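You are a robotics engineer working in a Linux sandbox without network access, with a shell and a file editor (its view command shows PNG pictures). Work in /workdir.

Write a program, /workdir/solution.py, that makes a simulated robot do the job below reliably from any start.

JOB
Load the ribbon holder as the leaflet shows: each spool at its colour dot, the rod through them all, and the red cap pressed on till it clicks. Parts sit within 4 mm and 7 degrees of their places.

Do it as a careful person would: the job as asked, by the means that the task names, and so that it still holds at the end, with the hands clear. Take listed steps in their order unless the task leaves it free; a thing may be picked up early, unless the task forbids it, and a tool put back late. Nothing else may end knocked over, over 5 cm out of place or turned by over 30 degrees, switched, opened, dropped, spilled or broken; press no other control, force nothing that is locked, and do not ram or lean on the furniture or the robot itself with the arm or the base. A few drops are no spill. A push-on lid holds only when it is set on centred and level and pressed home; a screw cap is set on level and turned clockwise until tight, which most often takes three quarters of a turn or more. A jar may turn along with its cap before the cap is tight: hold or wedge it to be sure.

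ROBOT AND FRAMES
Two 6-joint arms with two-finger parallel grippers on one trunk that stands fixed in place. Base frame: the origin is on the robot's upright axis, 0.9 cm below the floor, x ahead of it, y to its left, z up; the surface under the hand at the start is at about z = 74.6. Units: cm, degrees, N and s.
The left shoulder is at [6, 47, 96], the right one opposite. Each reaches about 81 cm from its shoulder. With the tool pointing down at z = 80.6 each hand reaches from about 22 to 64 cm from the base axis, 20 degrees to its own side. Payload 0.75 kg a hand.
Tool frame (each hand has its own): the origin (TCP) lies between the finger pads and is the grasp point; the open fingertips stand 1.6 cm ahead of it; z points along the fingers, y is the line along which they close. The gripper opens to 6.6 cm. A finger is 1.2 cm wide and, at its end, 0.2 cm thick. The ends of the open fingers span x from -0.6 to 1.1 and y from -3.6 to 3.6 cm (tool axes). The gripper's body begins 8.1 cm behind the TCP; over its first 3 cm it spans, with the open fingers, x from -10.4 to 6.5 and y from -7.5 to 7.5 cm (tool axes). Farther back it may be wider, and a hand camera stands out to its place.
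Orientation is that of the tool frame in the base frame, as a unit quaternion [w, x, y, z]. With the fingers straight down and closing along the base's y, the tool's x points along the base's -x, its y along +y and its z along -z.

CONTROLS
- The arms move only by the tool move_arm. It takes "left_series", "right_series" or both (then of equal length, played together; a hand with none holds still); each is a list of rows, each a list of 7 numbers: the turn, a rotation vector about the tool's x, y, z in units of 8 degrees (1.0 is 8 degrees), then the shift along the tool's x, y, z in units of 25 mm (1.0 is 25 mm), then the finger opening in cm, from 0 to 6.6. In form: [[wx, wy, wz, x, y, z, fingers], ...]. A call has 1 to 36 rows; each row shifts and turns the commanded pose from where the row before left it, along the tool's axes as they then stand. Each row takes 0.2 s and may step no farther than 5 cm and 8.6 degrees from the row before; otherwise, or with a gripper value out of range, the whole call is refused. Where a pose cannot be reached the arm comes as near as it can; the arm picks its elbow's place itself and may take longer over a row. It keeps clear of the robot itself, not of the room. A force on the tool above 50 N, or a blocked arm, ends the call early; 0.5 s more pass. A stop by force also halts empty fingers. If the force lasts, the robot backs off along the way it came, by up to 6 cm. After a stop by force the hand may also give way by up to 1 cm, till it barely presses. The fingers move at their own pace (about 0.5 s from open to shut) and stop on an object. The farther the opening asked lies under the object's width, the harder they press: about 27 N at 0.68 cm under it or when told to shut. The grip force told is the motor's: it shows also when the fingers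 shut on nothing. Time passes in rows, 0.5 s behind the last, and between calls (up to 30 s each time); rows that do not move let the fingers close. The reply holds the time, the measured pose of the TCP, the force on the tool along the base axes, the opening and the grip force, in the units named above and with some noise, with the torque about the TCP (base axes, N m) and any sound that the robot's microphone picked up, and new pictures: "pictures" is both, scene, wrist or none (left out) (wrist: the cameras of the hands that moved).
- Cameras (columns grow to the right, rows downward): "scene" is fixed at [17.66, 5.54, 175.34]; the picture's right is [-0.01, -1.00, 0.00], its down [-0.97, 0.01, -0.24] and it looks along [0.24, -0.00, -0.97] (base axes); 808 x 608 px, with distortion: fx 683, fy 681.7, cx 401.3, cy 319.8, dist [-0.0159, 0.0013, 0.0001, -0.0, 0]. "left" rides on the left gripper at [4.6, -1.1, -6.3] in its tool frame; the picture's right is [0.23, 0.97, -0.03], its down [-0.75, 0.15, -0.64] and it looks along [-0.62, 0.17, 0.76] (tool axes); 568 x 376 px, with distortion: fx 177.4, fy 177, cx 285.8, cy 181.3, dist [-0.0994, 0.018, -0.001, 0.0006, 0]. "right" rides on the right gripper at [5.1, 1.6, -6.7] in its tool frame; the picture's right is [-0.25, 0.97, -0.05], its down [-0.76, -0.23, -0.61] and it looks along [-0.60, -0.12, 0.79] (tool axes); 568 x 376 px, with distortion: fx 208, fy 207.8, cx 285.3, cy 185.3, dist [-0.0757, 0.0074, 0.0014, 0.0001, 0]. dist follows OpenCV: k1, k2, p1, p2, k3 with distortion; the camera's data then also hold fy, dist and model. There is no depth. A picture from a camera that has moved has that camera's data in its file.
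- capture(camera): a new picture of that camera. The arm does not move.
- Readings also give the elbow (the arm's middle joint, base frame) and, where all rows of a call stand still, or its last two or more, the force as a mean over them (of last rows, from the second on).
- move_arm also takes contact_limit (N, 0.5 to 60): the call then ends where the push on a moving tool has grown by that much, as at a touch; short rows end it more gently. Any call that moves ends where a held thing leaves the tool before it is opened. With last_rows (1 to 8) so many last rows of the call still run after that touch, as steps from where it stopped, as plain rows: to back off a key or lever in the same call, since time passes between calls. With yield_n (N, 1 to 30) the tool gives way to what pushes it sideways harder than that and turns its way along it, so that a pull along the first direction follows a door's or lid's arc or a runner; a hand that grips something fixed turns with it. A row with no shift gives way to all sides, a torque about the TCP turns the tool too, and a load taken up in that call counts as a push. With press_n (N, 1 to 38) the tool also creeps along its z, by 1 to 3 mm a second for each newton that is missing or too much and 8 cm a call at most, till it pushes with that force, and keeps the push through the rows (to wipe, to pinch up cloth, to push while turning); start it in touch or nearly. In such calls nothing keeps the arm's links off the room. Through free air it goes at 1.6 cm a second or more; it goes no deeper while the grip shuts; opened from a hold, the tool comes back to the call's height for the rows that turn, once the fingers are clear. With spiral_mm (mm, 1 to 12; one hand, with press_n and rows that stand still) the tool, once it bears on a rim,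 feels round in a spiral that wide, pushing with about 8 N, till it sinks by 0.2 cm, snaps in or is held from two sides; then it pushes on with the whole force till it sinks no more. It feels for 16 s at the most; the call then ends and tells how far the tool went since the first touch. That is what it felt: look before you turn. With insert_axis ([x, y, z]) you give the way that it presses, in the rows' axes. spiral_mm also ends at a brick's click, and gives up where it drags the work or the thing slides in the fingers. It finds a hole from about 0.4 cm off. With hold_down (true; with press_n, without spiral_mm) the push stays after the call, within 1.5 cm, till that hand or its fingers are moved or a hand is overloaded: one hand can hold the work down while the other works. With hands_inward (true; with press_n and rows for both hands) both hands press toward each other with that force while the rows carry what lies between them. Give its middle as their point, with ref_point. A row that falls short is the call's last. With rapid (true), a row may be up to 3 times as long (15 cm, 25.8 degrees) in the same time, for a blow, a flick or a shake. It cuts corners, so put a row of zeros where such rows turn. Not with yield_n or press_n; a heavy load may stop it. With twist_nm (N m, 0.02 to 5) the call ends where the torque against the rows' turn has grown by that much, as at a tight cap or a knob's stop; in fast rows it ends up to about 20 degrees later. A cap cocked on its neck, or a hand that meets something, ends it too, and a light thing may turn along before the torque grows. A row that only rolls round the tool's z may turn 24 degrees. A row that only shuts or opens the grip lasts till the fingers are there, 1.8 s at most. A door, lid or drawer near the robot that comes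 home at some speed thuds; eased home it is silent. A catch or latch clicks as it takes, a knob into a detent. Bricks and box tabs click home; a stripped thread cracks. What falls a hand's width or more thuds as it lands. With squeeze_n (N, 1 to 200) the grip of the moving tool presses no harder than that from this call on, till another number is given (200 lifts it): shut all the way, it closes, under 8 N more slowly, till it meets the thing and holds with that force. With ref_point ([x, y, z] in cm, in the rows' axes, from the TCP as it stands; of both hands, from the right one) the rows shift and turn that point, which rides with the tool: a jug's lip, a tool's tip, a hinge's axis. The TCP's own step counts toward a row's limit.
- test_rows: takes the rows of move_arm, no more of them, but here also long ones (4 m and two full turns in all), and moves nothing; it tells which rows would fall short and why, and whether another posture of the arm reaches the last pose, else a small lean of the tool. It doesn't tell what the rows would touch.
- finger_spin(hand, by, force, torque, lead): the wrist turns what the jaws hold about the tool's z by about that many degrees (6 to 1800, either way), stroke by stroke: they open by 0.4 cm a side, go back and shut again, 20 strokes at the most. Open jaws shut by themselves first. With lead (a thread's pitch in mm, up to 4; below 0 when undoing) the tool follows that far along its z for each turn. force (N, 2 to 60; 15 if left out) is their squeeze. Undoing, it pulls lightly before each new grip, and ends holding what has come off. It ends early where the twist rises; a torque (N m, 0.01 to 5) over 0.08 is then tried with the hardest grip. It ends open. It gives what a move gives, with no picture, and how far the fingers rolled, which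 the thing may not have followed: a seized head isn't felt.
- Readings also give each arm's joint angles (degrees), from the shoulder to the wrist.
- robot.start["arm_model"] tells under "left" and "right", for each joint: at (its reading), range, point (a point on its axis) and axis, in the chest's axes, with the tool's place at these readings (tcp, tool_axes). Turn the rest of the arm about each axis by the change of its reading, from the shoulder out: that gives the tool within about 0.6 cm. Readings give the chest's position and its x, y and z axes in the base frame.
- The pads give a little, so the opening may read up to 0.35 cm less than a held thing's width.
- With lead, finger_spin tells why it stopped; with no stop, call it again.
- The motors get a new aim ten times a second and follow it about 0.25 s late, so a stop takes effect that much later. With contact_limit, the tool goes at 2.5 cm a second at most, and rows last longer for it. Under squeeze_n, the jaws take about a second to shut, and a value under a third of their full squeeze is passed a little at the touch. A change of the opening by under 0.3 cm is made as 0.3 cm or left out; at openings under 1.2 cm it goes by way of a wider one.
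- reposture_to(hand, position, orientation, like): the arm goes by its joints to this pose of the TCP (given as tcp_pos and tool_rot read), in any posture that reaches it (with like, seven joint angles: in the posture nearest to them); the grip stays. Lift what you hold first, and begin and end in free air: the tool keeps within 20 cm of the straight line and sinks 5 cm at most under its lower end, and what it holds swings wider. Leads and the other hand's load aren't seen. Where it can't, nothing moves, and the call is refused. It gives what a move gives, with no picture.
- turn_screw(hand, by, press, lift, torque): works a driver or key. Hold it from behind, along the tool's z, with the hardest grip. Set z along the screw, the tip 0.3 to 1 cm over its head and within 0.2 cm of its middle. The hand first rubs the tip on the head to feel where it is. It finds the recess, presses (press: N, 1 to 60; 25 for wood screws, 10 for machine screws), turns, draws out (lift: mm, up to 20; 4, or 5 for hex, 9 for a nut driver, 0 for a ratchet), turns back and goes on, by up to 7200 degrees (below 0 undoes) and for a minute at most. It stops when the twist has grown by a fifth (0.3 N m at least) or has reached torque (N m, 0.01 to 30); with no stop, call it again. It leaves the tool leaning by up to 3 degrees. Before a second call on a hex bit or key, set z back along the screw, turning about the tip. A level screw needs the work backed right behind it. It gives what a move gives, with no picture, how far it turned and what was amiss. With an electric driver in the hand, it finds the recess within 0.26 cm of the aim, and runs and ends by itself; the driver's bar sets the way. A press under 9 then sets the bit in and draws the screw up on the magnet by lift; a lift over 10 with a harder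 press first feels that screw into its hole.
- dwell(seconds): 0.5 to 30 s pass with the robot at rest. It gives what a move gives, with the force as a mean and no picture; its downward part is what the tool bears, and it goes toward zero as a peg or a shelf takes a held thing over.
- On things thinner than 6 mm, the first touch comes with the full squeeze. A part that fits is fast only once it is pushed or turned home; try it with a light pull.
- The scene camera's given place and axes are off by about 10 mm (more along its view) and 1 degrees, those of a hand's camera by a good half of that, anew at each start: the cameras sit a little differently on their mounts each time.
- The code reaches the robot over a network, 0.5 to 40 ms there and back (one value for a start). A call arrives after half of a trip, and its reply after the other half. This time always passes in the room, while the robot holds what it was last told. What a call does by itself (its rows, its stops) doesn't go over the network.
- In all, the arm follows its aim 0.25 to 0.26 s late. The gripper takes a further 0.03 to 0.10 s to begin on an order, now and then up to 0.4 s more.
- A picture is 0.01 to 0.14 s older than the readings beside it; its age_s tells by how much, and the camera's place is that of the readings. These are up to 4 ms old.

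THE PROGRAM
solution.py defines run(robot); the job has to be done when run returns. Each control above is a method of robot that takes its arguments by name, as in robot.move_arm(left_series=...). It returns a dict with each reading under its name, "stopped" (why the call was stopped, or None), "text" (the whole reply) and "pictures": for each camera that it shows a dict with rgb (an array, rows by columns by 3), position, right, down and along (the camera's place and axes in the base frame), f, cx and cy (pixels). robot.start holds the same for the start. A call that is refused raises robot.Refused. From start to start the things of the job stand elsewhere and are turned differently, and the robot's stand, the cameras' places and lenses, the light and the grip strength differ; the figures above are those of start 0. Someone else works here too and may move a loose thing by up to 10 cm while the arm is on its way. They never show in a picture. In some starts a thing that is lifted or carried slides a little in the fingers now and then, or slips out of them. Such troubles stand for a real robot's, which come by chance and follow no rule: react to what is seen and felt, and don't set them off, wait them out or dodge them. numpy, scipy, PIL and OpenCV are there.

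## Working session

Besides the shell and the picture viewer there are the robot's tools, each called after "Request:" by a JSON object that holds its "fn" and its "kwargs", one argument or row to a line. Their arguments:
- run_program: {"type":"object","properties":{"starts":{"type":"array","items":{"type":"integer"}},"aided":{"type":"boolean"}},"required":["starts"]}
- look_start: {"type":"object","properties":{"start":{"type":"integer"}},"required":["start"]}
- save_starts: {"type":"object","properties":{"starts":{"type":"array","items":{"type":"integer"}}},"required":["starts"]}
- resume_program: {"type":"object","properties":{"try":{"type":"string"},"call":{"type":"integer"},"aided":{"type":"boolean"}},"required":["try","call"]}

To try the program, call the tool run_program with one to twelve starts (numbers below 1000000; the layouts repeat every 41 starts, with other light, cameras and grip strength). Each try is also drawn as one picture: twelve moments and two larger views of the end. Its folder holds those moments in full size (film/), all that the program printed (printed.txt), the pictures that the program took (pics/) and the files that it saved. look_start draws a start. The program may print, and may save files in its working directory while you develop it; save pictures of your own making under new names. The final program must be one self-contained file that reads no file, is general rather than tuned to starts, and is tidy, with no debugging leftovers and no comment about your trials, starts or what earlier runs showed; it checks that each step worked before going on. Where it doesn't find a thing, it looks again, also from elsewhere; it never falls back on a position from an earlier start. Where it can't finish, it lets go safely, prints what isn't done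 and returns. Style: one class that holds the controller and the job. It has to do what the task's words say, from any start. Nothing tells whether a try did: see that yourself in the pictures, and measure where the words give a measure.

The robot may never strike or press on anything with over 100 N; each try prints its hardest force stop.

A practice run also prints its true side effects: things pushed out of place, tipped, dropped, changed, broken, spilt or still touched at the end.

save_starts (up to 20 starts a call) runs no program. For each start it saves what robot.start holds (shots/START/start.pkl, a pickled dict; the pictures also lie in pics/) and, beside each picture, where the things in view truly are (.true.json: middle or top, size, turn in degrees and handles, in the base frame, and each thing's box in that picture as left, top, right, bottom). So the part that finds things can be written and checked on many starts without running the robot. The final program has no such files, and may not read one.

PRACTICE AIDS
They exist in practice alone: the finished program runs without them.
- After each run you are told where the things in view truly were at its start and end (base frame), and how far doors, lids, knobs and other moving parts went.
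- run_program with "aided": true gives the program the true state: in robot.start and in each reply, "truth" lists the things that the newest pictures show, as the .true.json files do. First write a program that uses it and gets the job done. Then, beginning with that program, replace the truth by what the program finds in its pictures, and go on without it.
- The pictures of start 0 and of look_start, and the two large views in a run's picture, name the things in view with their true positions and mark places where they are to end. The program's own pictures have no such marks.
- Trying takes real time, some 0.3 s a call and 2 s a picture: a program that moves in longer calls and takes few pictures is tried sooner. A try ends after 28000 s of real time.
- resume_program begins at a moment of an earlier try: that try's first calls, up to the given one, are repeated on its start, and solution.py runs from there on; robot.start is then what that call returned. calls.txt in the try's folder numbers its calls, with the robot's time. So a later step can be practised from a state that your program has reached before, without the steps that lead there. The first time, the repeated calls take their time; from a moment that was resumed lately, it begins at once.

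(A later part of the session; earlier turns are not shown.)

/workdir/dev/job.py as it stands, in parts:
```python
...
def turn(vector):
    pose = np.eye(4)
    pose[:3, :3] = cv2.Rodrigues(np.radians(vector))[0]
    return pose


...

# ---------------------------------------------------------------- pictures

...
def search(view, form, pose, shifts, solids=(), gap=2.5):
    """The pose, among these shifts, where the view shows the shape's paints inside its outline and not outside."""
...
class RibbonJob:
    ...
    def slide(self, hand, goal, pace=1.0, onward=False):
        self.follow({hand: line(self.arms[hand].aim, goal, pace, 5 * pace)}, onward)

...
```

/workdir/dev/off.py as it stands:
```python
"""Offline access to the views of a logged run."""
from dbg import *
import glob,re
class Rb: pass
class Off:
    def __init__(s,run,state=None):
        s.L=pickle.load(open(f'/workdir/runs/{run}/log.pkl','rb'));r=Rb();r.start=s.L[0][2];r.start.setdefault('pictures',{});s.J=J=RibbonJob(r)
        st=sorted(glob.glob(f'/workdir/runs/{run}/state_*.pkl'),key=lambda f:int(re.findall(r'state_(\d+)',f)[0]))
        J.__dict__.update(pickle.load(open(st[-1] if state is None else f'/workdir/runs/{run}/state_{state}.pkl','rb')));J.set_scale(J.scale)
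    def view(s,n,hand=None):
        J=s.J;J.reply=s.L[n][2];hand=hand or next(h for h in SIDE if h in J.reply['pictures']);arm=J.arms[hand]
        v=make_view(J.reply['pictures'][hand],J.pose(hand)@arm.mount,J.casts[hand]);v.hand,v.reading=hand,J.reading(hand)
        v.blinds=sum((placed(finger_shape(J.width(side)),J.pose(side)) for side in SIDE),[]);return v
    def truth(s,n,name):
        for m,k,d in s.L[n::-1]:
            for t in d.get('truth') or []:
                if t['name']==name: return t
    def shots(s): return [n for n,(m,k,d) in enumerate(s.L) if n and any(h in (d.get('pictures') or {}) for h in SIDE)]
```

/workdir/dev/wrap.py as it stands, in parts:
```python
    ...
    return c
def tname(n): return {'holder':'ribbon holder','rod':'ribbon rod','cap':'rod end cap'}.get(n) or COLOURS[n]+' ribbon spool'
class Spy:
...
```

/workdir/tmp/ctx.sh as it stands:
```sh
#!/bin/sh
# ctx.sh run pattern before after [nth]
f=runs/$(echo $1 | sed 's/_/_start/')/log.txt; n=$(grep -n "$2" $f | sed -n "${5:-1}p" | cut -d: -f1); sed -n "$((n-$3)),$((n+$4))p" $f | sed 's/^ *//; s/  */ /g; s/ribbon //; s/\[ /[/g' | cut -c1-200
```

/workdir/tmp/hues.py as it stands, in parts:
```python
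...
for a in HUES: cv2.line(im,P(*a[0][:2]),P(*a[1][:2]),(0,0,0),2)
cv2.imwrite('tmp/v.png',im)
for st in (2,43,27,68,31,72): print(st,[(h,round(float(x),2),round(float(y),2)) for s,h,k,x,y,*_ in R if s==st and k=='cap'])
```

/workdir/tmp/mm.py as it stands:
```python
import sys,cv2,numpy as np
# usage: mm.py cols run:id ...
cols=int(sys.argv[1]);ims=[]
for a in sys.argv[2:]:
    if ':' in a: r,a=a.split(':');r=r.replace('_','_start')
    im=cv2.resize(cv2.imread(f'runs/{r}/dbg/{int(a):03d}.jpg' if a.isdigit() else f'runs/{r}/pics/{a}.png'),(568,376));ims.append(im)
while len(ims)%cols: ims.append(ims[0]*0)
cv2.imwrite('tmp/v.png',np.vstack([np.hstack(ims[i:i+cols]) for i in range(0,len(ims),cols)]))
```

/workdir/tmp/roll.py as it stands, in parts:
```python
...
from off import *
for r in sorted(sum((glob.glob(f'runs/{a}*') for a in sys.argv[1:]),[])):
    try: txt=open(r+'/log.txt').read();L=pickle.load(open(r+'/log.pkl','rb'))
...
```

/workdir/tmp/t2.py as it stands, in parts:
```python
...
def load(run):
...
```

```bash
cd /workdir && f() { grep -n "$2" runs/$1/log.txt | sed 's/^\([0-9]*\): */\1 /; s/  */ /g; s/ribbon //; s/\[ /[/g; s/ d \[[^]]*\]//; s/ true yaw.*tilt/ t/' | cut -c1-130; }; f 020_start108 "fit.*blue spool\|Trouble\|~.*blue rib\|find(2)" | head -60; f 018_start55 "fit.*black spool\|Trouble\|~.*black rib\|find(4)" | head -24; sh tmp/ctx.sh 020_109 RAISED 8 0
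```

```text
125 fit 40 c45 blue spool 75 0.87 at [50.75 -29.19 72.41] ax -30.1/88.6 err [-0.35 0.11 0.41] t 0
284 [119] find(2)
287 fit 75 c121 blue spool 160 1.00 at [51.02 -29.89 71.76] ax -39.0/86.5 err [-0.08 -0.59 -0.24] t 0
292 fit 76 c123 blue spool 140 0.93 at [50.62 -29.04 71.6 ] ax -19.6/89.0 err [-0.48 0.26 -0.4 ] t 0
295 fit 77 c127 blue spool 133 0.98 at [50.66 -29.12 71.46] ax -24.5/89.0 err [-0.44 0.18 -0.54] t 0
300 ~[131] blue spool [51.2, -29.3, 72.0] -> [28.6, -4.1, 81.5] yaw -2.0 tilt 90
311 ~[133] blue spool [28.6, -4.1, 81.5] -> [37.5, -4.1, 81.7] yaw -1.0 tilt 90
315 ~[135] blue spool [37.5, -4.0, 81.7] -> [37.6, -3.8, 80.7] yaw 0.0 tilt 90
317 ~[138] blue spool [37.5, -4.0, 80.7] -> [37.6, -4.0, 78.6] yaw -2.0 tilt 90
322 ~[140] blue spool [37.7, -4.0, 78.6] -> [37.4, -4.0, 76.6] yaw -3.0 tilt 89
324 ~[141] blue spool [37.4, -4.0, 76.6] -> [37.8, -3.6, 76.3] yaw -9.0 tilt 88
332 ~[148] blue spool [37.8, -3.8, 76.2] -> [37.9, -4.2, 76.1] yaw 33.0 tilt 100
334 ~[149] blue spool [37.9, -4.2, 76.1] -> [37.9, -4.6, 75.9] yaw 48.0 tilt 106
351 [155] find(2)
354 fit 88 c157 blue spool 49 0.48 at [38.3 -5.49 74.88] ax -87.8/9.0 err [0.2 -0.59 -0.62] t 109
357 fit 89 c161 blue spool 55 0.59 at [38.34 -5.44 75.14] ax -89.8/8.4 err [0.24 -0.54 -0.36] t 109
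362 fit 90 c163 blue spool 27 0.20 at [37.71 -5.33 75.55] ax -88.2/0.4 err [-0.39 -0.43 0.05] t 109
364 Trouble: the blue spool is not where it was.
374 [165] find(2)
377 fit 92 c167 blue spool 48 0.38 at [38.33 -5.47 75.25] ax -87.6/7.2 err [0.23 -0.57 -0.25] t 109
380 fit 93 c171 blue spool 59 0.55 at [38.34 -5.46 75.11] ax -89.5/8.6 err [0.24 -0.56 -0.39] t 109
385 fit 94 c173 blue spool 28 0.23 at [38.48 -5.32 75.65] ax -90.1/-0.8 err [0.38 -0.42 0.15] t 109
387 Trouble: the blue spool is not where it was.
397 [175] find(2)
400 fit 96 c177 blue spool 53 0.40 at [38.36 -5.48 75.5 ] ax -87.9/6.6 err [0.26 -0.58 -0. ] t 109
403 fit 97 c181 blue spool 58 0.53 at [38.31 -5.47 75.14] ax -89.2/8.5 err [0.21 -0.57 -0.36] t 109
406 fit 98 c183 blue spool 58 0.52 at [38.38 -5.46 75.05] ax -88.2/8.3 err [0.28 -0.56 -0.45] t 109
409 fit 99 c185 blue spool 48 0.40 at [38.32 -5.32 74.26] ax -83.9/8.1 err [0.22 -0.42 -1.24] t 109
412 fit 100 c187 blue spool 42 0.37 at [38.27 -5.29 74.2 ] ax -85.1/8.0 err [0.17 -0.39 -1.3 ] t 109
415 fit 101 c189 blue spool 10 0.08 at [38.71 -5.8 74.69] ax -89.1/4.4 err [0.61 -0.9 -0.81] t 109
418 fit 102 c191 blue spool 30 0.25 at [38.68 -6.18 74.67] ax -93.0/7.0 err [0.58 -1.28 -0.83] t 109
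419 fit 103 c191 blue spool 16 0.17 at [37.65 -5.22 75.99] ax -92.6/1.6 err [-0.45 -0.32 0.49] t 109
422 fit 104 c194 blue spool 60 0.51 at [38.88 -5.82 74.25] ax -86.1/13.3 err [0.78 -0.92 -1.25] t 109
423 fit 105 c194 blue spool 28 0.17 at [35.94 -4.27 75.9 ] ax -93.2/-2.1 err [-2.16 0.63 0.4 ] t 109
424 fit 106 c194 blue spool 114 0.80 at [39. -4.86 74.36] ax 151.4/68.8 err [0.9 0.04 -1.14] t 109
431 fit 107 c197 blue spool 24 0.15 at [38.46 -4.1 74.36] ax 144.3/66.9 err [0.36 0.8 -1.14] t 109
433 Trouble: the blue spool is not where it was.
443 [200] find(2)
446 fit 109 c202 blue spool 36 0.23 at [38.29 -5.15 73.72] ax 155.7/67.7 err [0.19 -0.25 -1.78] t 109
449 fit 110 c206 blue spool 35 0.22 at [38.31 -4.21 73.54] ax 141.5/71.6 err [0.21 0.69 -1.96] t 109
450 fit 111 c206 blue spool 20 0.25 at [35.83 -3.92 76. ] ax -94.4/-7.8 err [-2.27 0.98 0.5 ] t 109
453 fit 112 c208 blue spool 33 0.21 at [38.32 -4.16 73.21] ax 134.0/71.3 err [0.22 0.74 -2.29] t 109
456 fit 113 c210 blue spool 45 0.28 at [38.96 -5.2 73.65] ax 152.8/65.2 err [0.86 -0.3 -1.85] t 109
459 fit 114 c212 blue spool 36 0.23 at [38.08 -5.05 73.83] ax 156.9/69.5 err [-0.02 -0.15 -1.67] t 109
462 fit 115 c214 blue spool 28 0.19 at [39.31 -4.7 73.92] ax 147.0/60.7 err [1.21 0.2 -1.58] t 109
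465 fit 116 c216 blue spool 28 0.17 at [39.58 -4.99 74.14] ax 143.2/71.6 err [1.48 -0.09 -1.36] t 109
468 fit 117 c219 blue spool 119 0.83 at [38.73 -4.14 75.33] ax 167.5/70.1 err [0.63 0.76 -0.17] t 109
475 fit 118 c222 blue spool 23 0.14 at [38.48 -4.08 74.99] ax 158.3/69.1 err [0.38 0.82 -0.51] t 109
477 Trouble: the blue spool is not where it was.
487 [225] find(2)
490 fit 120 c227 blue spool 26 0.16 at [38.77 -4.4 75.61] ax 158.9/70.4 err [0.67 0.5 0.11] t 109
493 fit 121 c231 blue spool 25 0.16 at [38.72 -4.34 75.7 ] ax 160.5/71.3 err [0.62 0.56 0.2 ] t 109
496 fit 122 c233 blue spool 23 0.14 at [38.89 -4.36 75.84] ax 161.8/71.1 err [0.79 0.54 0.34] t 109
499 fit 123 c235 blue spool 23 0.14 at [38.85 -4.28 75.7 ] ax 165.5/72.3 err [0.75 0.62 0.2 ] t 109
502 fit 124 c237 blue spool 21 0.13 at [38.67 -4.22 75.34] ax 167.9/70.9 err [0.57 0.68 -0.16] t 109
505 fit 125 c239 blue spool 20 0.12 at [37.99 -4.01 75.3 ] ax 162.4/71.6 err [-0.11 0.89 -0.2 ] t 109
508 fit 126 c241 blue spool 18 0.12 at [38.87 -4.13 75.31] ax 173.7/66.7 err [0.77 0.77 -0.19] t 109
511 fit 127 c244 blue spool 124 0.86 at [38.69 -3.96 75.57] ax 175.8/70.6 err [0.59 0.94 0.07] t 109
518 fit 128 c247 blue spool 25 0.16 at [39.04 -4. 75.22] ax 171.9/69.9 err [0.94 0.9 -0.28] t 109
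520 Trouble: the blue spool is not where it was.
133 fit 48 c43 black spool 6 0.04 at [32.19 -7.66 78.82] ax -75.1/88.6 err [-24.21 -28.96 0.32] t 0
134 fit 49 c43 black spool 0 0.00 at [66.93 -39.5 80.12] ax -90.0/60.0 err [10.53 -60.8 1.62] t 0
135 fit 50 c43 black spool 20 0.65 at [20.2 -7.08 80.1 ] ax -179.9/56.4 err [-36.2 -28.38 1.6 ] t 0
350 [150] find(4)
353 fit 94 c152 black spool 18 0.11 at [20.97 -7.74 80.14] ax 178.4/57.3 err [-35.43 -29.04 1.64] t 0
354 fit 95 c152 black spool 0 0.00 at [40.15 -38.02 80.12] ax -120.0/60.0 err [-16.25 -59.32 1.62] t 0
357 fit 96 c156 black spool 35 0.59 at [19.91 -7.25 80.62] ax 179.3/49.3 err [-36.49 -28.55 2.12] t 0
362 fit 97 c159 black spool 17 0.12 at [21.83 -8.18 80.96] ax 167.2/54.2 err [-34.57 -29.48 2.46] t 0
364 Trouble: the black spool is not where it was.
374 [162] find(4)
377 fit 99 c164 black spool 23 0.14 at [20.85 -7.28 81.22] ax -172.6/45.1 err [-35.55 -28.58 2.72] t 0
378 fit 100 c164 black spool 0 0.00 at [40.19 -38.65 80.12] ax -90.0/60.0 err [-16.21 -59.95 1.62] t 0
381 fit 101 c168 black spool 34 0.77 at [19.92 -7.27 80.61] ax 179.2/49.5 err [-36.48 -28.57 2.11] t 0
386 fit 102 c171 black spool 16 0.11 at [21.73 -8.28 80.79] ax 168.1/52.3 err [-34.67 -29.58 2.29] t 0
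388 Trouble: the black spool is not where it was.
398 [174] find(4)
401 fit 104 c176 black spool 24 0.15 at [20.83 -7.23 80.87] ax -174.4/47.5 err [-35.57 -28.53 2.37] t 0
402 fit 105 c176 black spool 0 0.00 at [40.72 -38.81 80.12] ax -120.0/60.0 err [-15.68 -60.11 1.62] t 0
405 fit 106 c180 black spool 0 0.00 at [19.92 -7.27 80.61] ax 179.2/49.5 err [-36.48 -28.57 2.11] t 0
406 fit 107 c180 black spool 160 1.00 at [56.23 21.78 78.63] ax 56.0/89.7 err [-0.17 0.48 0.13] t 0
411 fit 108 c182 black spool 143 1.00 at [55.99 21.82 78.24] ax -163.6/89.5 err [-0.41 0.52 -0.26] t 0
414 fit 109 c187 black spool 111 0.92 at [55.96 21.74 78.23] ax -151.2/89.6 err [-0.44 0.44 -0.27] t 0
419 ~[191] black spool [56.4, 21.3, 78.5] -> [37.1, 1.2, 88.4] yaw 180.0 tilt 90
430 ~[193] black spool [37.1, 1.2, 88.4] -> [45.9, 1.3, 87.5] yaw -179.0 tilt 89
[272] pick(right,cap,.,[35.06 5.43 78.08])
[272] travel(right,[35.05 2. 83. ]) ..273 miss [0.41 -0.23 -0.08] [-1. -0.43 0.55] F [0.3, 2.4, 3.4]
fit 337 c274 cap 55 0.86 at [35.07 6.72 77.32] ax -90.3/-0.0 d [0. 0.17 -0.2 -0.4 0.02 -0.17] err [0.57 -0.38 0.32] true yaw 1.0 tilt 90
~[275] rod end cap [34.5, 7.1, 77.0] -> [37.5, 12.4, 77.0] yaw -19.0 tilt 90
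[274] slide(right,[35.06 3.24 81.59]) ..275 miss [-0.25 0.16 -0.09] [0.34 0.06 0.26] F [-5.2, -9.5, 2.7]
~[276] rod end cap [37.5, 12.4, 77.0] -> [38.5, 13.7, 77.0] yaw -21.0 tilt 90
[275] settle(right,[35.06 4.1 80.36],[-0. -0.86 1.23],0.15) ..277 miss [-0.11 -0.02 -0.02] [-0.04 -0.13 -0.18] F [-5.8, -8.8, 2.4]
fit 338 c278 cap 0 0.00 at [35.07 6.72 77.32] ax -90.3/-0.0 d [-0. -0. 0. 0. -0. -0.] err [-3.43 -6.98 0.32] true yaw -21.0 tilt 90
RAISED the cap is not where it was in pick
```

```bash
cd /workdir && sed -n '299,350p' runs/020_start108/log.txt | sed 's/^ *//; s/  */ /g; s/ribbon //; s/\[ /[/g' | cut -c1-170; rm -f tmp/v.png; cat > tmp/pp.py <<'E'
import sys,pickle,cv2,numpy as np
# pp.py run cols call...
L=pickle.load(open('runs/%s/log.pkl'%sys.argv[1].replace('_','_start'),'rb'));c=int(sys.argv[2]);I=[]
for n in map(int,sys.argv[3:]):
    for k,p in L[n][2]['pictures'].items():
        im=cv2.resize(np.ascontiguousarray(p['rgb'][...,::-1]),(568,376));cv2.putText(im,f'{n} {k}',(4,16),0,.5,(0,255,255));I.append(im)
I+=[I[0]*0]*(-len(I)%c);cv2.imwrite('tmp/v.png',np.vstack([np.hstack(I[i:i+c]) for i in range(0,len(I),c)]))
E
python3 tmp/pp.py 020_108 2 132 139 155 157
```

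```text
fetch -> right
~[131] blue spool [51.2, -29.3, 72.0] -> [28.6, -4.1, 81.5] yaw -2.0 tilt 90
[130] travel(right,[28.7 -5.4 81.75]) ..131 miss [-0.08 -0.24 -0.24] [-0.23 -0.28 0.11] F [2.5, 0.7, 1.7]
[131] gauge(right)
fit 78 c132 x 64 0.94 at [28.67 -4.65 81.16] ax -90.7/0.6 d [0. -0.16 0.06 0.07 0.03 0.12] 
fit 79 c132 x 64 0.94 at [28.67 -4.65 81.15] ax -90.7/0.8 d [0. 4.73 0.06 0. 0.03 0.2 ] 
fit 80 c132 x 39 0.61 at [28.62 -4.33 80.85] ax -91.0/-4.1 d [-0. -0.43 -0.25 -0.03 -0.02 -0.06] 
fit 81 c132 x 65 0.94 at [28.67 -4.65 81.15] ax -90.7/0.9 d [0. 9.62 0.07 -0.23 0.03 0.03] 
fit 82 c132 x 38 0.63 at [28.62 -4.42 81.11] ax -90.9/-6.1 d [-0. -3.46 -0.15 0.02 -0.02 -0.31] 
fit 83 c132 x 21 0.18 at [28.63 -5.05 81.37] ax -89.6/13.1 d [0. 3.39 1.19 -0.01 0. 0.08] 
fit 84 c132 x 14 0.35 at [28.66 -4.29 81.53] ax -91.7/-14.0 d [0. -1.55 -0.94 0.03 0.03 -0.05] 
[132] try_slot(right)
~[133] blue spool [28.6, -4.1, 81.5] -> [37.5, -4.1, 81.7] yaw -1.0 tilt 90
[132] travel(right,[37.66 -5.52 81.49]) ..133 miss [-0.18 -0.1 0.13] [0.32 -0.4 0.11] F [-6.3, -5.0, 3.6]
[133] lower_spool(right,(0.00,0,5.80),(0.00,0,3.70))
fit 85 c134 holder 129 0.92 at [37.48 -4.69 70.77] ax -90.6/0.9 d [-0.18 -0.49 0.06 0.11 -0.25 -0.1 ] err [-0.02 -0.49 -0.28] true yaw -90.0 tilt 0
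~[135] blue spool [37.5, -4.0, 81.7] -> [37.6, -3.8, 80.7] yaw 0.0 tilt 90
[134] settle(right,[37.45 -5.54 80.7 ],[0. 0.02 1. ],.) ..137 miss [0.08 -0.02 -0.06] [-0.08 -0.03 -0.12] F [-4.3, -4.6, 3.4]
~[138] blue spool [37.5, -4.0, 80.7] -> [37.6, -4.0, 78.6] yaw -2.0 tilt 90
[137] slide(right,[37.44 -5.58 78.6 ],0.30) ..138 miss [0.1 0.03 -0.06] [-0.03 0.02 -0.09] F [-4.0, -3.3, 2.8]
lower_spool -> True
[138] lower_spool(right,(0.00,0,1.70),(-0.00,0,0.10))
fit 86 c139 holder 126 0.86 at [37.45 -4.72 70.72] ax -90.6/1.3 d [0.01 -0.39 -0.04 0.03 -0.03 -0.05] err [-0.05 -0.52 -0.33] true yaw -90.0 tilt 0
~[140] blue spool [37.7, -4.0, 78.6] -> [37.4, -4.0, 76.6] yaw -3.0 tilt 89
[139] settle(right,[37.41 -5.6 76.56],[0. 0.02 1. ],.) ..140 miss [-0.04 0.02 -0.02] [-0.05 -0.07 -0.2 ] F [-5.1, -4.3, 4.9]
~[141] blue spool [37.4, -4.0, 76.6] -> [37.8, -3.6, 76.3] yaw -9.0 tilt 88
[140] slide(right,[37.41 -5.63 74.96],0.30) ..141 miss [0.26 0.52 1.17] [-0.55 1.54 -0.26] F [-8.8, -8.3, 16.5]
[141] slide(right,[37.41 -5.83 74.97],0.30) ..142 miss [0.3 0.75 1.17] [-0.49 1.46 -0.23] F [-8.0, -6.1, 14.3]
[142] slide(right,[37.4 -6.03 74.97],0.30) ..143 miss [0.31 0.97 1.16] [-0.57 1.54 -0.62] F [-3.0, -1.1, 11.6]
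[143] slide(right,[37.4 -6.23 74.98],0.30) ..144 miss [0.32 1.16 1.16] [-0.6 1.65 -0.73] F [0.3, 4.1, 8.1]
[144] slide(right,[37.4 -6.43 74.98],0.30) ..145 miss [0.31 1.34 1.14] [-0.67 1.73 -0.76] F [2.6, 6.7, 4.3]
[145] slide(right,[37.4 -6.63 74.99],0.30) ..146 miss [0.3 1.42 1.08] [-0.6 1.83 -0.65] F [4.1, 8.1, 5.9]
[146] slide(right,[37.39 -6.83 74.99],0.30) ..147 miss [0.32 1.46 1.04] [-0.58 1.83 -0.64] F [3.8, 7.1, 4.2]
~[148] blue spool [37.8, -3.8, 76.2] -> [37.9, -4.2, 76.1] yaw 33.0 tilt 100
[147] slide(right,[37.39 -7.03 74.99],0.30) ..148 miss [0.33 1.3 0.83] [-0.44 1.57 -0.32] F [3.1, 6.9, 3.8]
~[149] blue spool [37.9, -4.2, 76.1] -> [37.9, -4.6, 75.9] yaw 48.0 tilt 106
[148] slide(right,[37.39 -7.23 75. ],0.30) ..149 miss [0.38 1.04 0.63] [-0.48 1.36 -0.16] F [2.7, 5.5, 3.3]
[149] slide(right,[37.39 -7.03 74.99],0.30) ..150 miss [0.4 0.68 0.55] [-0.48 1.22 -0.17] F [1.5, 2.4, 3.7]
lower_spool -> True
[150] relax(right)
try_slot -> True
[151] release(right)
[151] open_to(right,6.60,0.31) -> 6.6
[152] slide(right,[37.76 -7.77 79.95]) ..153 miss [-0.19 -0.06 0.24] [-0.24 -0.43 -0.41] F [5.0, 5.5, -6.1]
[153] missing()
[153] find(holder)
[153] look_at(right,[37.45 -4.72 72.85],20)
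[153] travel(right,[38.8 -9.21 84.57]) ..154 miss [0.12 -0.19 -0.14] [-0.23 -0.53 -0.6 ] F [0.1, -0.8, -5.3]
fit 87 c155 holder 186 0.89 at [37.76 -4.66 70.92] ax -90.7/1.3 d [-0. -0.04 -0.15 -0.06 0.31 0.21] err [0.26 -0.46 -0.12] true yaw -90.0 tilt 0
find -> .
missing -> [2, 3, 1, 'rod', 'cap']
[155] seat_spool(2)
```

View /workdir/tmp/v.png

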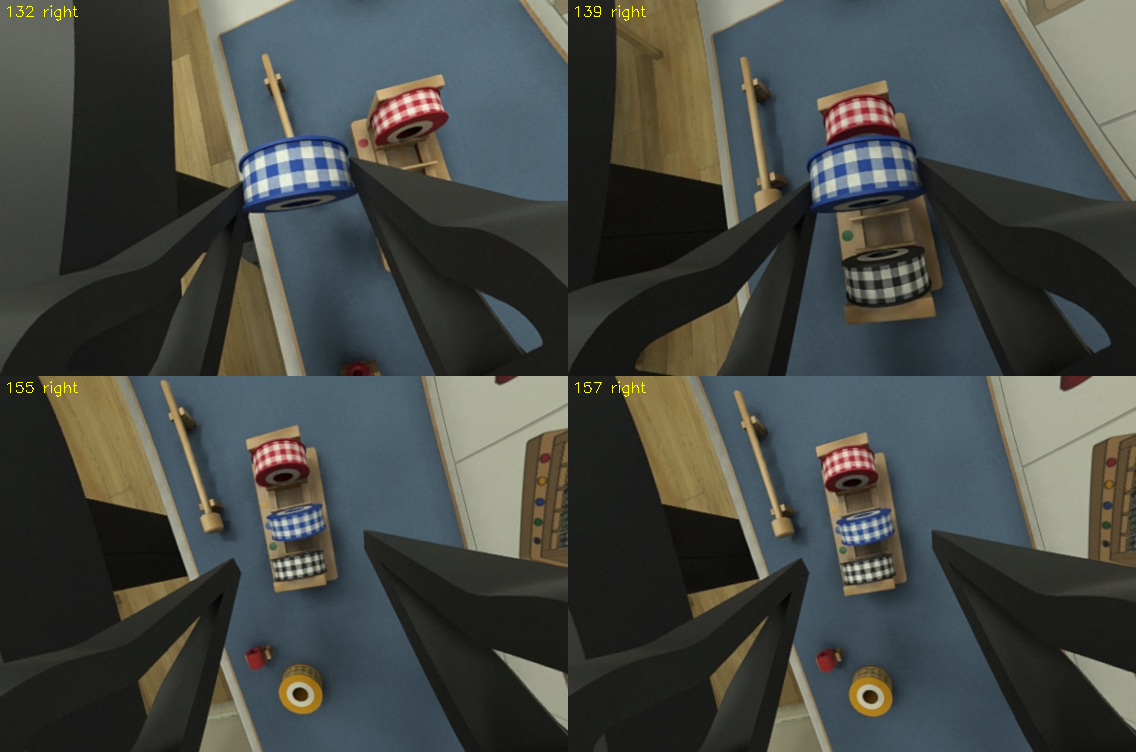

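```bash
cd /workdir && cat > tmp/land.py <<'E'
import sys;sys.path.insert(0,'dev')
from off import *
from wrap import tname
E={}
for r in sorted(sum((glob.glob(f'runs/{a}*') for a in sys.argv[1:]),[])):
    try: txt=open(r+'/log.txt').read();L=pickle.load(open(r+'/log.pkl','rb'))
    except Exception: continue
    def tr(n,nm):
        for _,_,d in L[n::-1]:
            for t in d.get('truth') or []:
                if t['name']==nm: return t
    m=re.search(r"scale \[([\d.]+).*order (\[.*?\])",txt)
    if not m or not tr(len(L)-1,'ribbon holder'): continue
    sx=float(m[1]);order=eval(m[2])
    for blk in re.split(r'seat_spool\(',txt)[1:]:
        c=int(blk[0]);slot=order.index(COLOURS[c])
        for m in re.finditer(r'lower_spool\((\w+),\(([-\d.]+),0,([\d.]+)\).*?(lower_spool -> \w+|RAISED)',blk,re.S):
            sl=re.findall(r'\[(\d+)\] slide.*?\.\.(\d+) miss \[(.*?)\]',m[0])
            if not sl: continue
            n=int(sl[0][0]);H=tr(n,'ribbon holder');S=tr(n,tname(c));ax=turn(H['yaw']*Z)[:3,0]
            e=np.subtract(S['centre'],H['centre'])@ax-(slot-2)*PITCH*sx-float(m[2])
            if float(m[3])<3: E.setdefault((COLOURS[c]),[]).append(e*SIDE[m[1]])
            if len(sl)>1: print(r[5:].replace('start',''),n,COLOURS[c],'slot',slot,m[1],'z',m[3],f'err {e:.2f}','slides',len(sl),'miss z',sl[0][2].split()[2],sl[-1][2].split()[2],'tilt',S['tilt'],tr(int(sl[-1][1]),tname(c))['tilt'],m[4][-5:])
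for k,v in E.items(): print(k,len(v),np.round([np.mean(v),np.std(v)],2))
E
OMP_NUM_THREADS=1 python3 tmp/land.py 01 02; rm -f tmp/v.png; python3 tmp/mm.py 2 020_108:81 86
```

```text
012_10 104 red slot 0 right z 2.70 err -0.07 slides 8 miss z 1.22 0.26 tilt 85 88  True
012_10 199 black slot 1 left z 1.70 err 0.07 slides 11 miss z 1.08 0.58 tilt 92 93  True
012_2 212 yellow slot 3 right z 1.70 err -0.07 slides 4 miss z 0.7 0.34 tilt 89 90  True
014_12 139 blue slot 2 left z 1.70 err 0.00 slides 10 miss z 1.18 0.58 tilt 91 92  True
014_25 235 yellow slot 3 left z 1.70 err 0.02 slides 6 miss z 1.23 0.37 tilt 88 86  True
014_39 166 yellow slot 1 left z 1.70 err 0.02 slides 7 miss z 1.06 0.47 tilt 90 91  True
015_21 200 blue slot 3 right z 1.70 err -0.17 slides 8 miss z 1.22 0.57 tilt 90 91  True
015_26 168 yellow slot 1 right z 1.70 err -0.20 slides 12 miss z 1.13 0.45 tilt 93 94  True
016_28 237 yellow slot 3 left z 1.70 err -0.04 slides 7 miss z 1.15 0.34 tilt 89 91  True
016_38 196 black slot 3 right z 1.70 err -0.05 slides 8 miss z 1.09 0.44 tilt 89 91  True
018_104 143 green slot 2 right z 1.70 err -0.10 slides 8 miss z 1.16 0.27 tilt 90 107  True
018_104 180 blue slot 1 left z 1.70 err -0.06 slides 9 miss z 1.11 0.57 tilt 90 91  True
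018_105 204 blue slot 3 left z 1.70 err 0.02 slides 2 miss z 0.84 0.25 tilt 90 90  True
018_46 145 yellow slot 2 right z 1.70 err -0.10 slides 9 miss z 1.06 0.4 tilt 90 92  True
020_108 140 blue slot 2 right z 1.70 err -0.20 slides 10 miss z 1.17 0.55 tilt 89 108  True
020_108 327 yellow slot 1 right z 1.70 err -0.10 slides 10 miss z 1.16 0.47 tilt 89 96  True
020_108 364 green slot 3 left z 1.70 err 0.21 slides 8 miss z 0.87 0.3 tilt 91 93  True
020_110 195 yellow slot 3 left z 1.70 err -0.02 slides 3 miss z 0.99 0.56 tilt 90 86  True
red 49 [0.06 0.06]
blue 46 [0.04 0.08]
black 46 [0.03 0.06]
yellow 45 [0.03 0.06]
green 46 [0.04 0.07]
```

View /workdir/tmp/v.png

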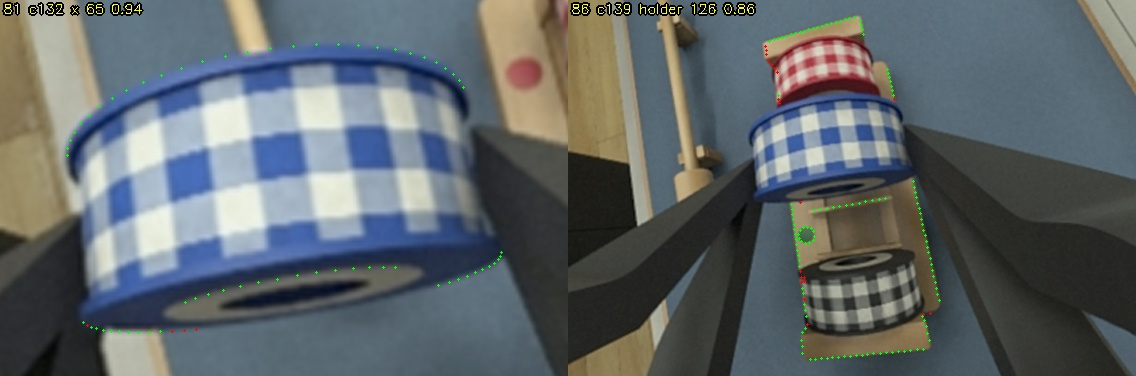

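```bash
cd /workdir && wc -l dev/p*.py && cat dev/p9_job.py
```

```text
  132 dev/p1_geom.py
  123 dev/p2_shapes.py
  194 dev/p3_vision.py
  110 dev/p4_spot.py
  205 dev/p5_ctrl.py
  141 dev/p6_look.py
  136 dev/p7_calib.py
  114 dev/p8_grip.py
  301 dev/p9_job.py
 1456 total
    # ------------------------------------------------------------ the holder

    def on_holder(self, x, z=HOLE_Z):
        return self.poses[HOLDER] @ shift(np.array([x, 0, z]) * self.scale)

    def seat(self, name):
        """Where a part belongs."""
        if name in COLOURS:
            return self.on_holder((self.order.index(name) - 2) * PITCH, SEAT_Z)
        return self.on_holder({ROD: -KNOB_HALF, CAP: ROD_HOME - CAP_DEPTH + CAP_HALF}[name] - WALL_OUT)

    def on_axis(self, name):
        """The pose in line with the holder's holes that is nearest to a part's."""
        return self.seat(name) @ shift(step_between(self.seat(name), self.poses[name])[3] * X)

    def threaded(self, name):
        """Tells whether this is the rod with its tip in the holder, or the cap on the rod."""
        if name not in THREADED:
            return False
        step = step_between(self.seat(name), self.whereabouts()[name])
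        return abs(step[3]) < abs(THREADED[name]) * self.scale[0] and length(step[4:]) < 1.2

    def at_home(self, name):
        return self.threaded(name) and abs(step_between(self.seat(name), self.poses[name])[3]) < 0.9

    def at_seat(self, hand, along, across=0, up=0):
        """The hand's pose that has its load this far from its seat."""
        return self.seat(self.arms[hand].load) @ shift((along, across, up)) @ inverse(self.arms[hand].grip)

    def work_rating(self, holder):
        """How well the hands can work along the holder's axis at this pose: 0 is barely, and over 1 each reaches every slot."""
        stations = [('left', -27, KNOB_GRIP), ('left', -18, KNOB_GRIP), ('left', -7, KNOB_GRIP), ('right', 7, CAP_GRIP),
                    ('right', 13, CAP_GRIP), *((hand, slot * PITCH * SIDE[hand], SPOOL_GRIPS[hand]) for slot in (0, 2) for hand in SIDE)]
        poses = [(hand, holder @ shift((x, 0, HOLE_Z)) @ way.pose) for hand, x, way in stations]
        ratings = [min(leeway(hand, pose) / 12, self.clearance(hand, pose, TRUNK + self.leaflet) / 3, 1) for hand, pose in poses]
        return min(ratings[:-2]) + min(ratings[-2:]) / 2

    def set_holder(self):
        """Moves the holder toward where both hands can work on it, with the knob's end to the left.  Tells whether it had to."""
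        now, grips = self.work_rating(self.poses[HOLDER]), MOVING_GRIPS[HOLDER]
        if now > 1.15:
            return False
        goal = max(self.places(HOLDER, [-90]), key=lambda pose: self.work_rating(pose) - 0.3 * len(self.in_way(HOLDER, pose)))
        if now > self.work_rating(goal) - 0.3:
            return False
        for name in self.in_way(HOLDER, goal):
            self.find(name)
            self.relocate(name, self.places(name, [-90]), lambda pose: length(self.middle(name, pose) - goal[:3, 3]) - 13)
        last = self.holds(HOLDER, goal, SIDE, grips)
        if best_rating(self.holds(HOLDER, self.poses[HOLDER], SIDE, grips), last) > 0.5:
            self.relocate(HOLDER, [goal], lambda pose: np.inf)
        else:
            self.relocate(HOLDER, self.places(HOLDER, range(-180, 180, 30))[:1500],
                          lambda pose: max(best_rating(self.holds(HOLDER, pose, SIDE, grips), last), -angle(pose[:3, 0], -Y) / 200))
        return True

    # ------------------------------------------------------------ the spools

    def seat_rolls(self, colour):
        """The hands that reach a spool's seat, each with the least turn round the holder's axis that it needs."""
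        return {hand: roll for hand, roll in product(SIDE, (16, 8, 0))
                if leeway(hand, self.seat(colour) @ turn(roll * X) @ SPOOL_GRIPS[hand].pose) > 2}

    def gauge(self, hand):
        """Measures how a spool lies in a hand.  The middle of the rim under the camera is left out: it looks like the ring."""
        arm, view = self.arms[hand], self.look(hand)
        spool, guess = self.shapes[arm.load], self.pose(hand) @ arm.grip
        unclear = (spool.edges[:, 0] * SIDE[hand] < 0) & (abs(spool.edges[:, 1]) < 1.8) & (spool.edges[:, -1] == OUTLINE)
        form = SimpleNamespace(edges=spool.edges[~unclear], solids=spool.solids)
        shifts = grid((0.9, 0, 0.9), 0.06) @ self.pose(hand)[:3, :3].T
        starts = [search(view, form, guess @ turn(tilt * Y), shifts, gap=1.5)[0] for tilt in (0, -5, 5, -10, 10, -16, 16)]
        fits = [fit([view], form, start, np.array([0.01, 3, 2, 0.5, 0.1, 0.5]), reaches=(4, 3, 2)) for start in starts]
        found = max(fits, key=lambda found: found.count - 4 * np.sqrt(abs(step_between(guess, found.pose)[1])))
        if found.share < 0.5:
            raise RuntimeError(f'the {title(arm.load)} lies askew in the hand')
        arm.grip = inverse(self.pose(hand)) @ found.pose

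    def lower_spool(self, hand, start, end):
        """Lowers a spool between two offsets from its seat.  Tells whether it got down.

        If it lands on an edge, it is slid to and fro along the holder until it drops.
        """
        self.confirm(hand, HOLDER, 0.6)
        top, bottom = self.at_seat(hand, *start), self.at_seat(hand, *end)
        self.settle(hand, top, unit((top - bottom)[:3, 3]), [0.07, 0.25, 0.3])
        along, way = end[0], 0
        for _ in range(40):
            self.slide(hand, self.at_seat(hand, along, *end[1:]), 0.3, onward=True)
            if self.pose(hand)[2, 3] - bottom[2, 3] < 0.6:
                return True
            if abs(along) > 2:
                way = -np.sign(along)
            elif not way or abs(self.ahead(hand)) > 0.45:
                way = -np.sign(self.ahead(hand))
            along += 0.2 * way
        return False

    def try_slot(self, hand):
        """Brings the held spool down into its slot; an end spool is drawn against its wall.  Tells whether it is in."""
        slot = self.order.index(self.arms[hand].load)
        inward = {0: 1, 4: -1}.get(slot, 0)
        off_wall = inward * (0.15 if self.order[slot + inward] in self.fitted else 0.5)
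        self.travel(hand, self.at_seat(hand, off_wall, 0, 6.5))
        down = (self.lower_spool(hand, (off_wall, 0, 5.8), (off_wall, 0, 3.7))
                and self.lower_spool(hand, (0.8 * off_wall, 0, 1.7 + abs(inward)), (-0.6 * inward, 0, 0.1)))
        self.relax(hand)
        return down

    def seat_spool(self, colour):
        rolls = self.seat_rolls(colour)
        self.find(colour)
        hand = self.fetch(colour, rolls, list(SPOOL_GRIPS.values()))
        arm = self.arms[hand]
        arm.grip = aimed(arm.grip[:3, 3], arm.grip[:3, 0] * np.sign(arm.grip[2, 0]) * SIDE[hand], X - Z) @ turn(-rolls[hand] * X)
        for _ in range(2):
            self.travel(hand, self.at_seat(hand, 0, -9, 7))
            self.gauge(hand)
            if self.try_slot(hand):
                self.fitted.add(colour)
                self.release(hand)
                return
        self.fitted.clear()
        raise RuntimeError(f'the {title(colour)} does not go into its slot')

    # ------------------------------------------------------------ the rod and the cap

    def ahead(self, hand):
        """How far along the holder's axis a hand's load is from its seat."""
        return step_between(self.seat(self.arms[hand].load), self.pose(hand) @ self.arms[hand].grip)[3]

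    def sight(self, hand, other):
        """Measures with the other hand's camera, from the side and from above, how a hand's load lies to the holder."""
        arm, side, views, holders = self.arms[hand], SIDE[hand], [], []
        for heading, lean in ((45, 30), (-90, -45)):
            view = self.look_at(other, self.on_holder(-side * (WALL_OUT + 1))[:3, 3], 19, side * heading, lean)
            if not view or not self.measure(view, HOLDER, self.poses[HOLDER]):
                raise RuntimeError('the holder is not where it was')
            views.append(view)
            holders.append(self.poses[HOLDER])
        views[0].pose = holders[1] @ inverse(holders[0]) @ views[0].pose
        found = fit(views, self.shapes[arm.load], self.pose(hand) @ arm.grip, np.array([0.01, 5, 2, 0.4, 0.3, 0.3]),
                    self.screens(arm.load), (16, 12, 8, 5, 3, 2))
        if found.share < 0.5:
            raise RuntimeError(f'the {arm.load} is not seen in the hand')
        arm.grip = inverse(self.pose(hand)) @ aimed(found.pose[:3, 3], found.pose[:3, 0])

    def line_up(self, hand, other):
        """Brings a hand's load in line with the holes, just short of the place along them where it first touches."""
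        side, contact = SIDE[hand], THREADED[self.arms[hand].load] * self.scale[0]
        self.slide(hand, shift(3 * Z) @ self.arms[hand].aim)
        self.travel(hand, self.at_seat(hand, contact - 4.5 * side))
        self.settle(hand, self.at_seat(hand, contact - 3 * side), -side * self.poses[HOLDER][:3, 0], 0.12)
        self.sight(hand, other)
        self.settle(hand, self.at_seat(hand, contact - 0.8 * side), -side * self.poses[HOLDER][:3, 0], [0.2, 0.07, 0.07], 5)

    def back_holder(self):
        """Sets the right hand's fingers behind the holder, to both sides of where the rod comes out."""
        backstop = self.on_holder(WALL_OUT + 0.1, 2.7) @ tool(0 * X, 0, -35) @ shift((-0.9, 0, -FINGERTIP))
        self.arms['right'].opening = 3
        self.travel('right', shift(2 * self.poses[HOLDER][:3, 0]) @ backstop)
        self.slide('right', backstop, 0.4)

    def push_rod(self, slant):
        """Pushes the rod, turned by a slant about its middle, as far as it goes.  Tells whether it is home."""
        middle = self.middle(ROD, np.eye(4))

        def hold(along):
            return self.seat(ROD) @ shift(along * X + middle) @ turn(slant) @ shift(-middle) @ inverse(self.arms['left'].grip)

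        for along in np.arange(self.ahead('left') - 1, 2, 1):
            self.slide('left', hold(along), 0.35)
            if along - self.ahead('left') > 1.2:
                break
            self.learn_lag('left', hold(self.ahead('left')), 0.7)
        self.relax('left')
        self.confirm('right', HOLDER, 1.2)
        return self.ahead('left') > -0.8

    def insert_rod(self):
        self.find(ROD)
        self.fetch(ROD, ['left'], [KNOB_GRIP])
        if not self.threaded(ROD):
            self.line_up('left', 'right')
        self.back_holder()
        if not any(self.push_rod(slant) for slant in (0.4 * Y, 2.2 * Y, -1.8 * Y, 2 * Z, -2 * Z, 4 * Y)):
            self.slide('left', self.at_seat('left', -ROD_HOME - 3), 0.5)
            self.fitted.clear()
            raise RuntimeError('the rod does not go through the spools')
        self.fitted.add(ROD)
        self.release('left')
        self.release('right')

    def press_cap(self):
        """Pushes the cap on, harder step by step, while the left hand keeps the knob in place.  Tells whether it has clicked."""
        knob = self.pose('left')
        for along in np.arange(self.ahead('right'), -8, -0.3):
            self.follow({'left': [knob], 'right': line(self.arms['right'].aim, self.at_seat('right', along), 0.16, 2)}, onward=True)
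            print('PRESS', round(along, 1), np.array([self.ahead('left'), self.ahead('right')]), *[step_between(self.seat(a.load), self.pose(h) @ a.grip)[[1, 2, 4, 5]] for h, a in self.arms.items()], self.reply['left_wrist_force'], self.reply['right_wrist_force'])
            entered = self.ahead('right') < CAP_DEPTH / 2
            if self.clicked or self.ahead('right') - along > (5 if entered else 2.5):
                break
            self.learn_lag('left', knob, most=12)
            self.learn_lag('right', self.at_seat('right', self.ahead('right')), most=12)
        self.relax(*SIDE)
        return self.clicked

    def fit_cap(self):
        self.find(CAP)
        self.clicked = self.clicked and self.at_home(CAP)
        if self.threaded(CAP):
            self.pick('right', CAP, CAP_GRIP, self.on_axis(CAP) @ CAP_GRIP.pose)
        else:
            if distance(placed(RESTS, self.board), self.middle(CAP)) < 3.5 and abs(self.poses[CAP][2, 0]) < 0.5:
                self.lay_ready(CAP, ['right'], [CAP_GRIP], END_GRIPS)
            self.fetch(CAP, ['right'], [CAP_GRIP])
            self.line_up('right', 'left')
        sighted = self.poses[HOLDER]
        self.pick('left', ROD, KNOB_GRIP, self.on_axis(ROD) @ KNOB_GRIP.pose)
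        self.poses[HOLDER] = sighted
        if not self.press_cap():
            self.slide('right', self.at_seat('right', CAP_DEPTH + 2))
            raise RuntimeError('the cap does not click')
        self.fitted.add(CAP)
        self.release('right')
        self.release('left')

    # ------------------------------------------------------------ the whole job

    def in_place(self, view, colour):
        """Tells whether a view shows a spool in its slot.  One that was last seen elsewhere has to show there clearly."""
        there, nearby = (search(view, self.shapes[colour], self.seat(colour), grid(reach, 0.1), self.screens(colour))[1]
                         for reach in ((0.2, 0.3, 0), (1.8, 0.8, 0)))
        shown = there * checks_shown(view, self.seat(colour))
        if colour in self.poses and colour not in self.fitted:
            return shown > 0.05 and there > 0.9 * nearby
        return shown > 0.02

    def stays(self, view, name):
        """Tells whether the rod or the cap was fitted and still is, looking again if this view doesn't show it."""
        if name in self.fitted:
            if not self.measure(view, name, self.seat(name)):
                self.find(name)
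            if not self.at_home(name):
                self.fitted.remove(name)
        return name in self.fitted

    def missing(self):
        """Looks at the holder.  Gives the parts that are not in their places, in the order in which they go in."""
        view = self.find(HOLDER)
        self.poses.update({name: self.seat(name) for name in self.fitted})
        if not self.stays(view, CAP) and not self.stays(view, ROD):
            self.fitted = {colour for colour in COLOURS if self.in_place(view, colour)}
        return [name for name in (*(self.order[slot] for slot in (0, 4, 2, 1, 3)), ROD, CAP) if name not in self.fitted]

    def let_go(self):
        """Opens the hands, after putting back what they still hold if the holder doesn't bear it."""
        for hand, arm in self.arms.items():
            if arm.opening < OPEN and (arm.load is None or self.threaded(arm.load) or self.width(hand) < arm.opening + 0.4):
                self.release(hand)
        for hand, arm in self.arms.items():
            if arm.load is not None:
                self.put_down(hand, arm.source)

    def work(self):
        """Does the job from wherever it stands, looking after each step what is left to do."""
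        self.let_go()
        if not self.order:
            self.survey()
        for _ in range(12):
            missing = self.missing()
            if not missing:
                return
            if missing[0] == CAP:
                self.fit_cap()
            elif missing[0] == ROD:
                self.insert_rod()
            elif self.fitted or not self.set_holder():
                self.seat_spool(missing[0])
        raise RuntimeError('the parts do not stay in their places')

    def attempt(self, action, *arguments):
        """Tells whether an action went without trouble."""
        try:
            action(*arguments)
        except (RuntimeError, self.robot.Refused) as trouble:
            print(f'Trouble: {trouble}.')
            return False
        return True

    def run(self):
        for _ in range(ATTEMPTS):
            if self.attempt(self.work):
                break
        self.attempt(self.let_go)
        self.attempt(self.park, *SIDE)
        undone = [title(name) for name in (*COLOURS, ROD, CAP) if name not in self.fitted]
        print('Not fitted: ' + ', '.join(undone) + '.' if undone else 'The holder is loaded.')


def run(robot):
    RibbonJob(robot).run()
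```

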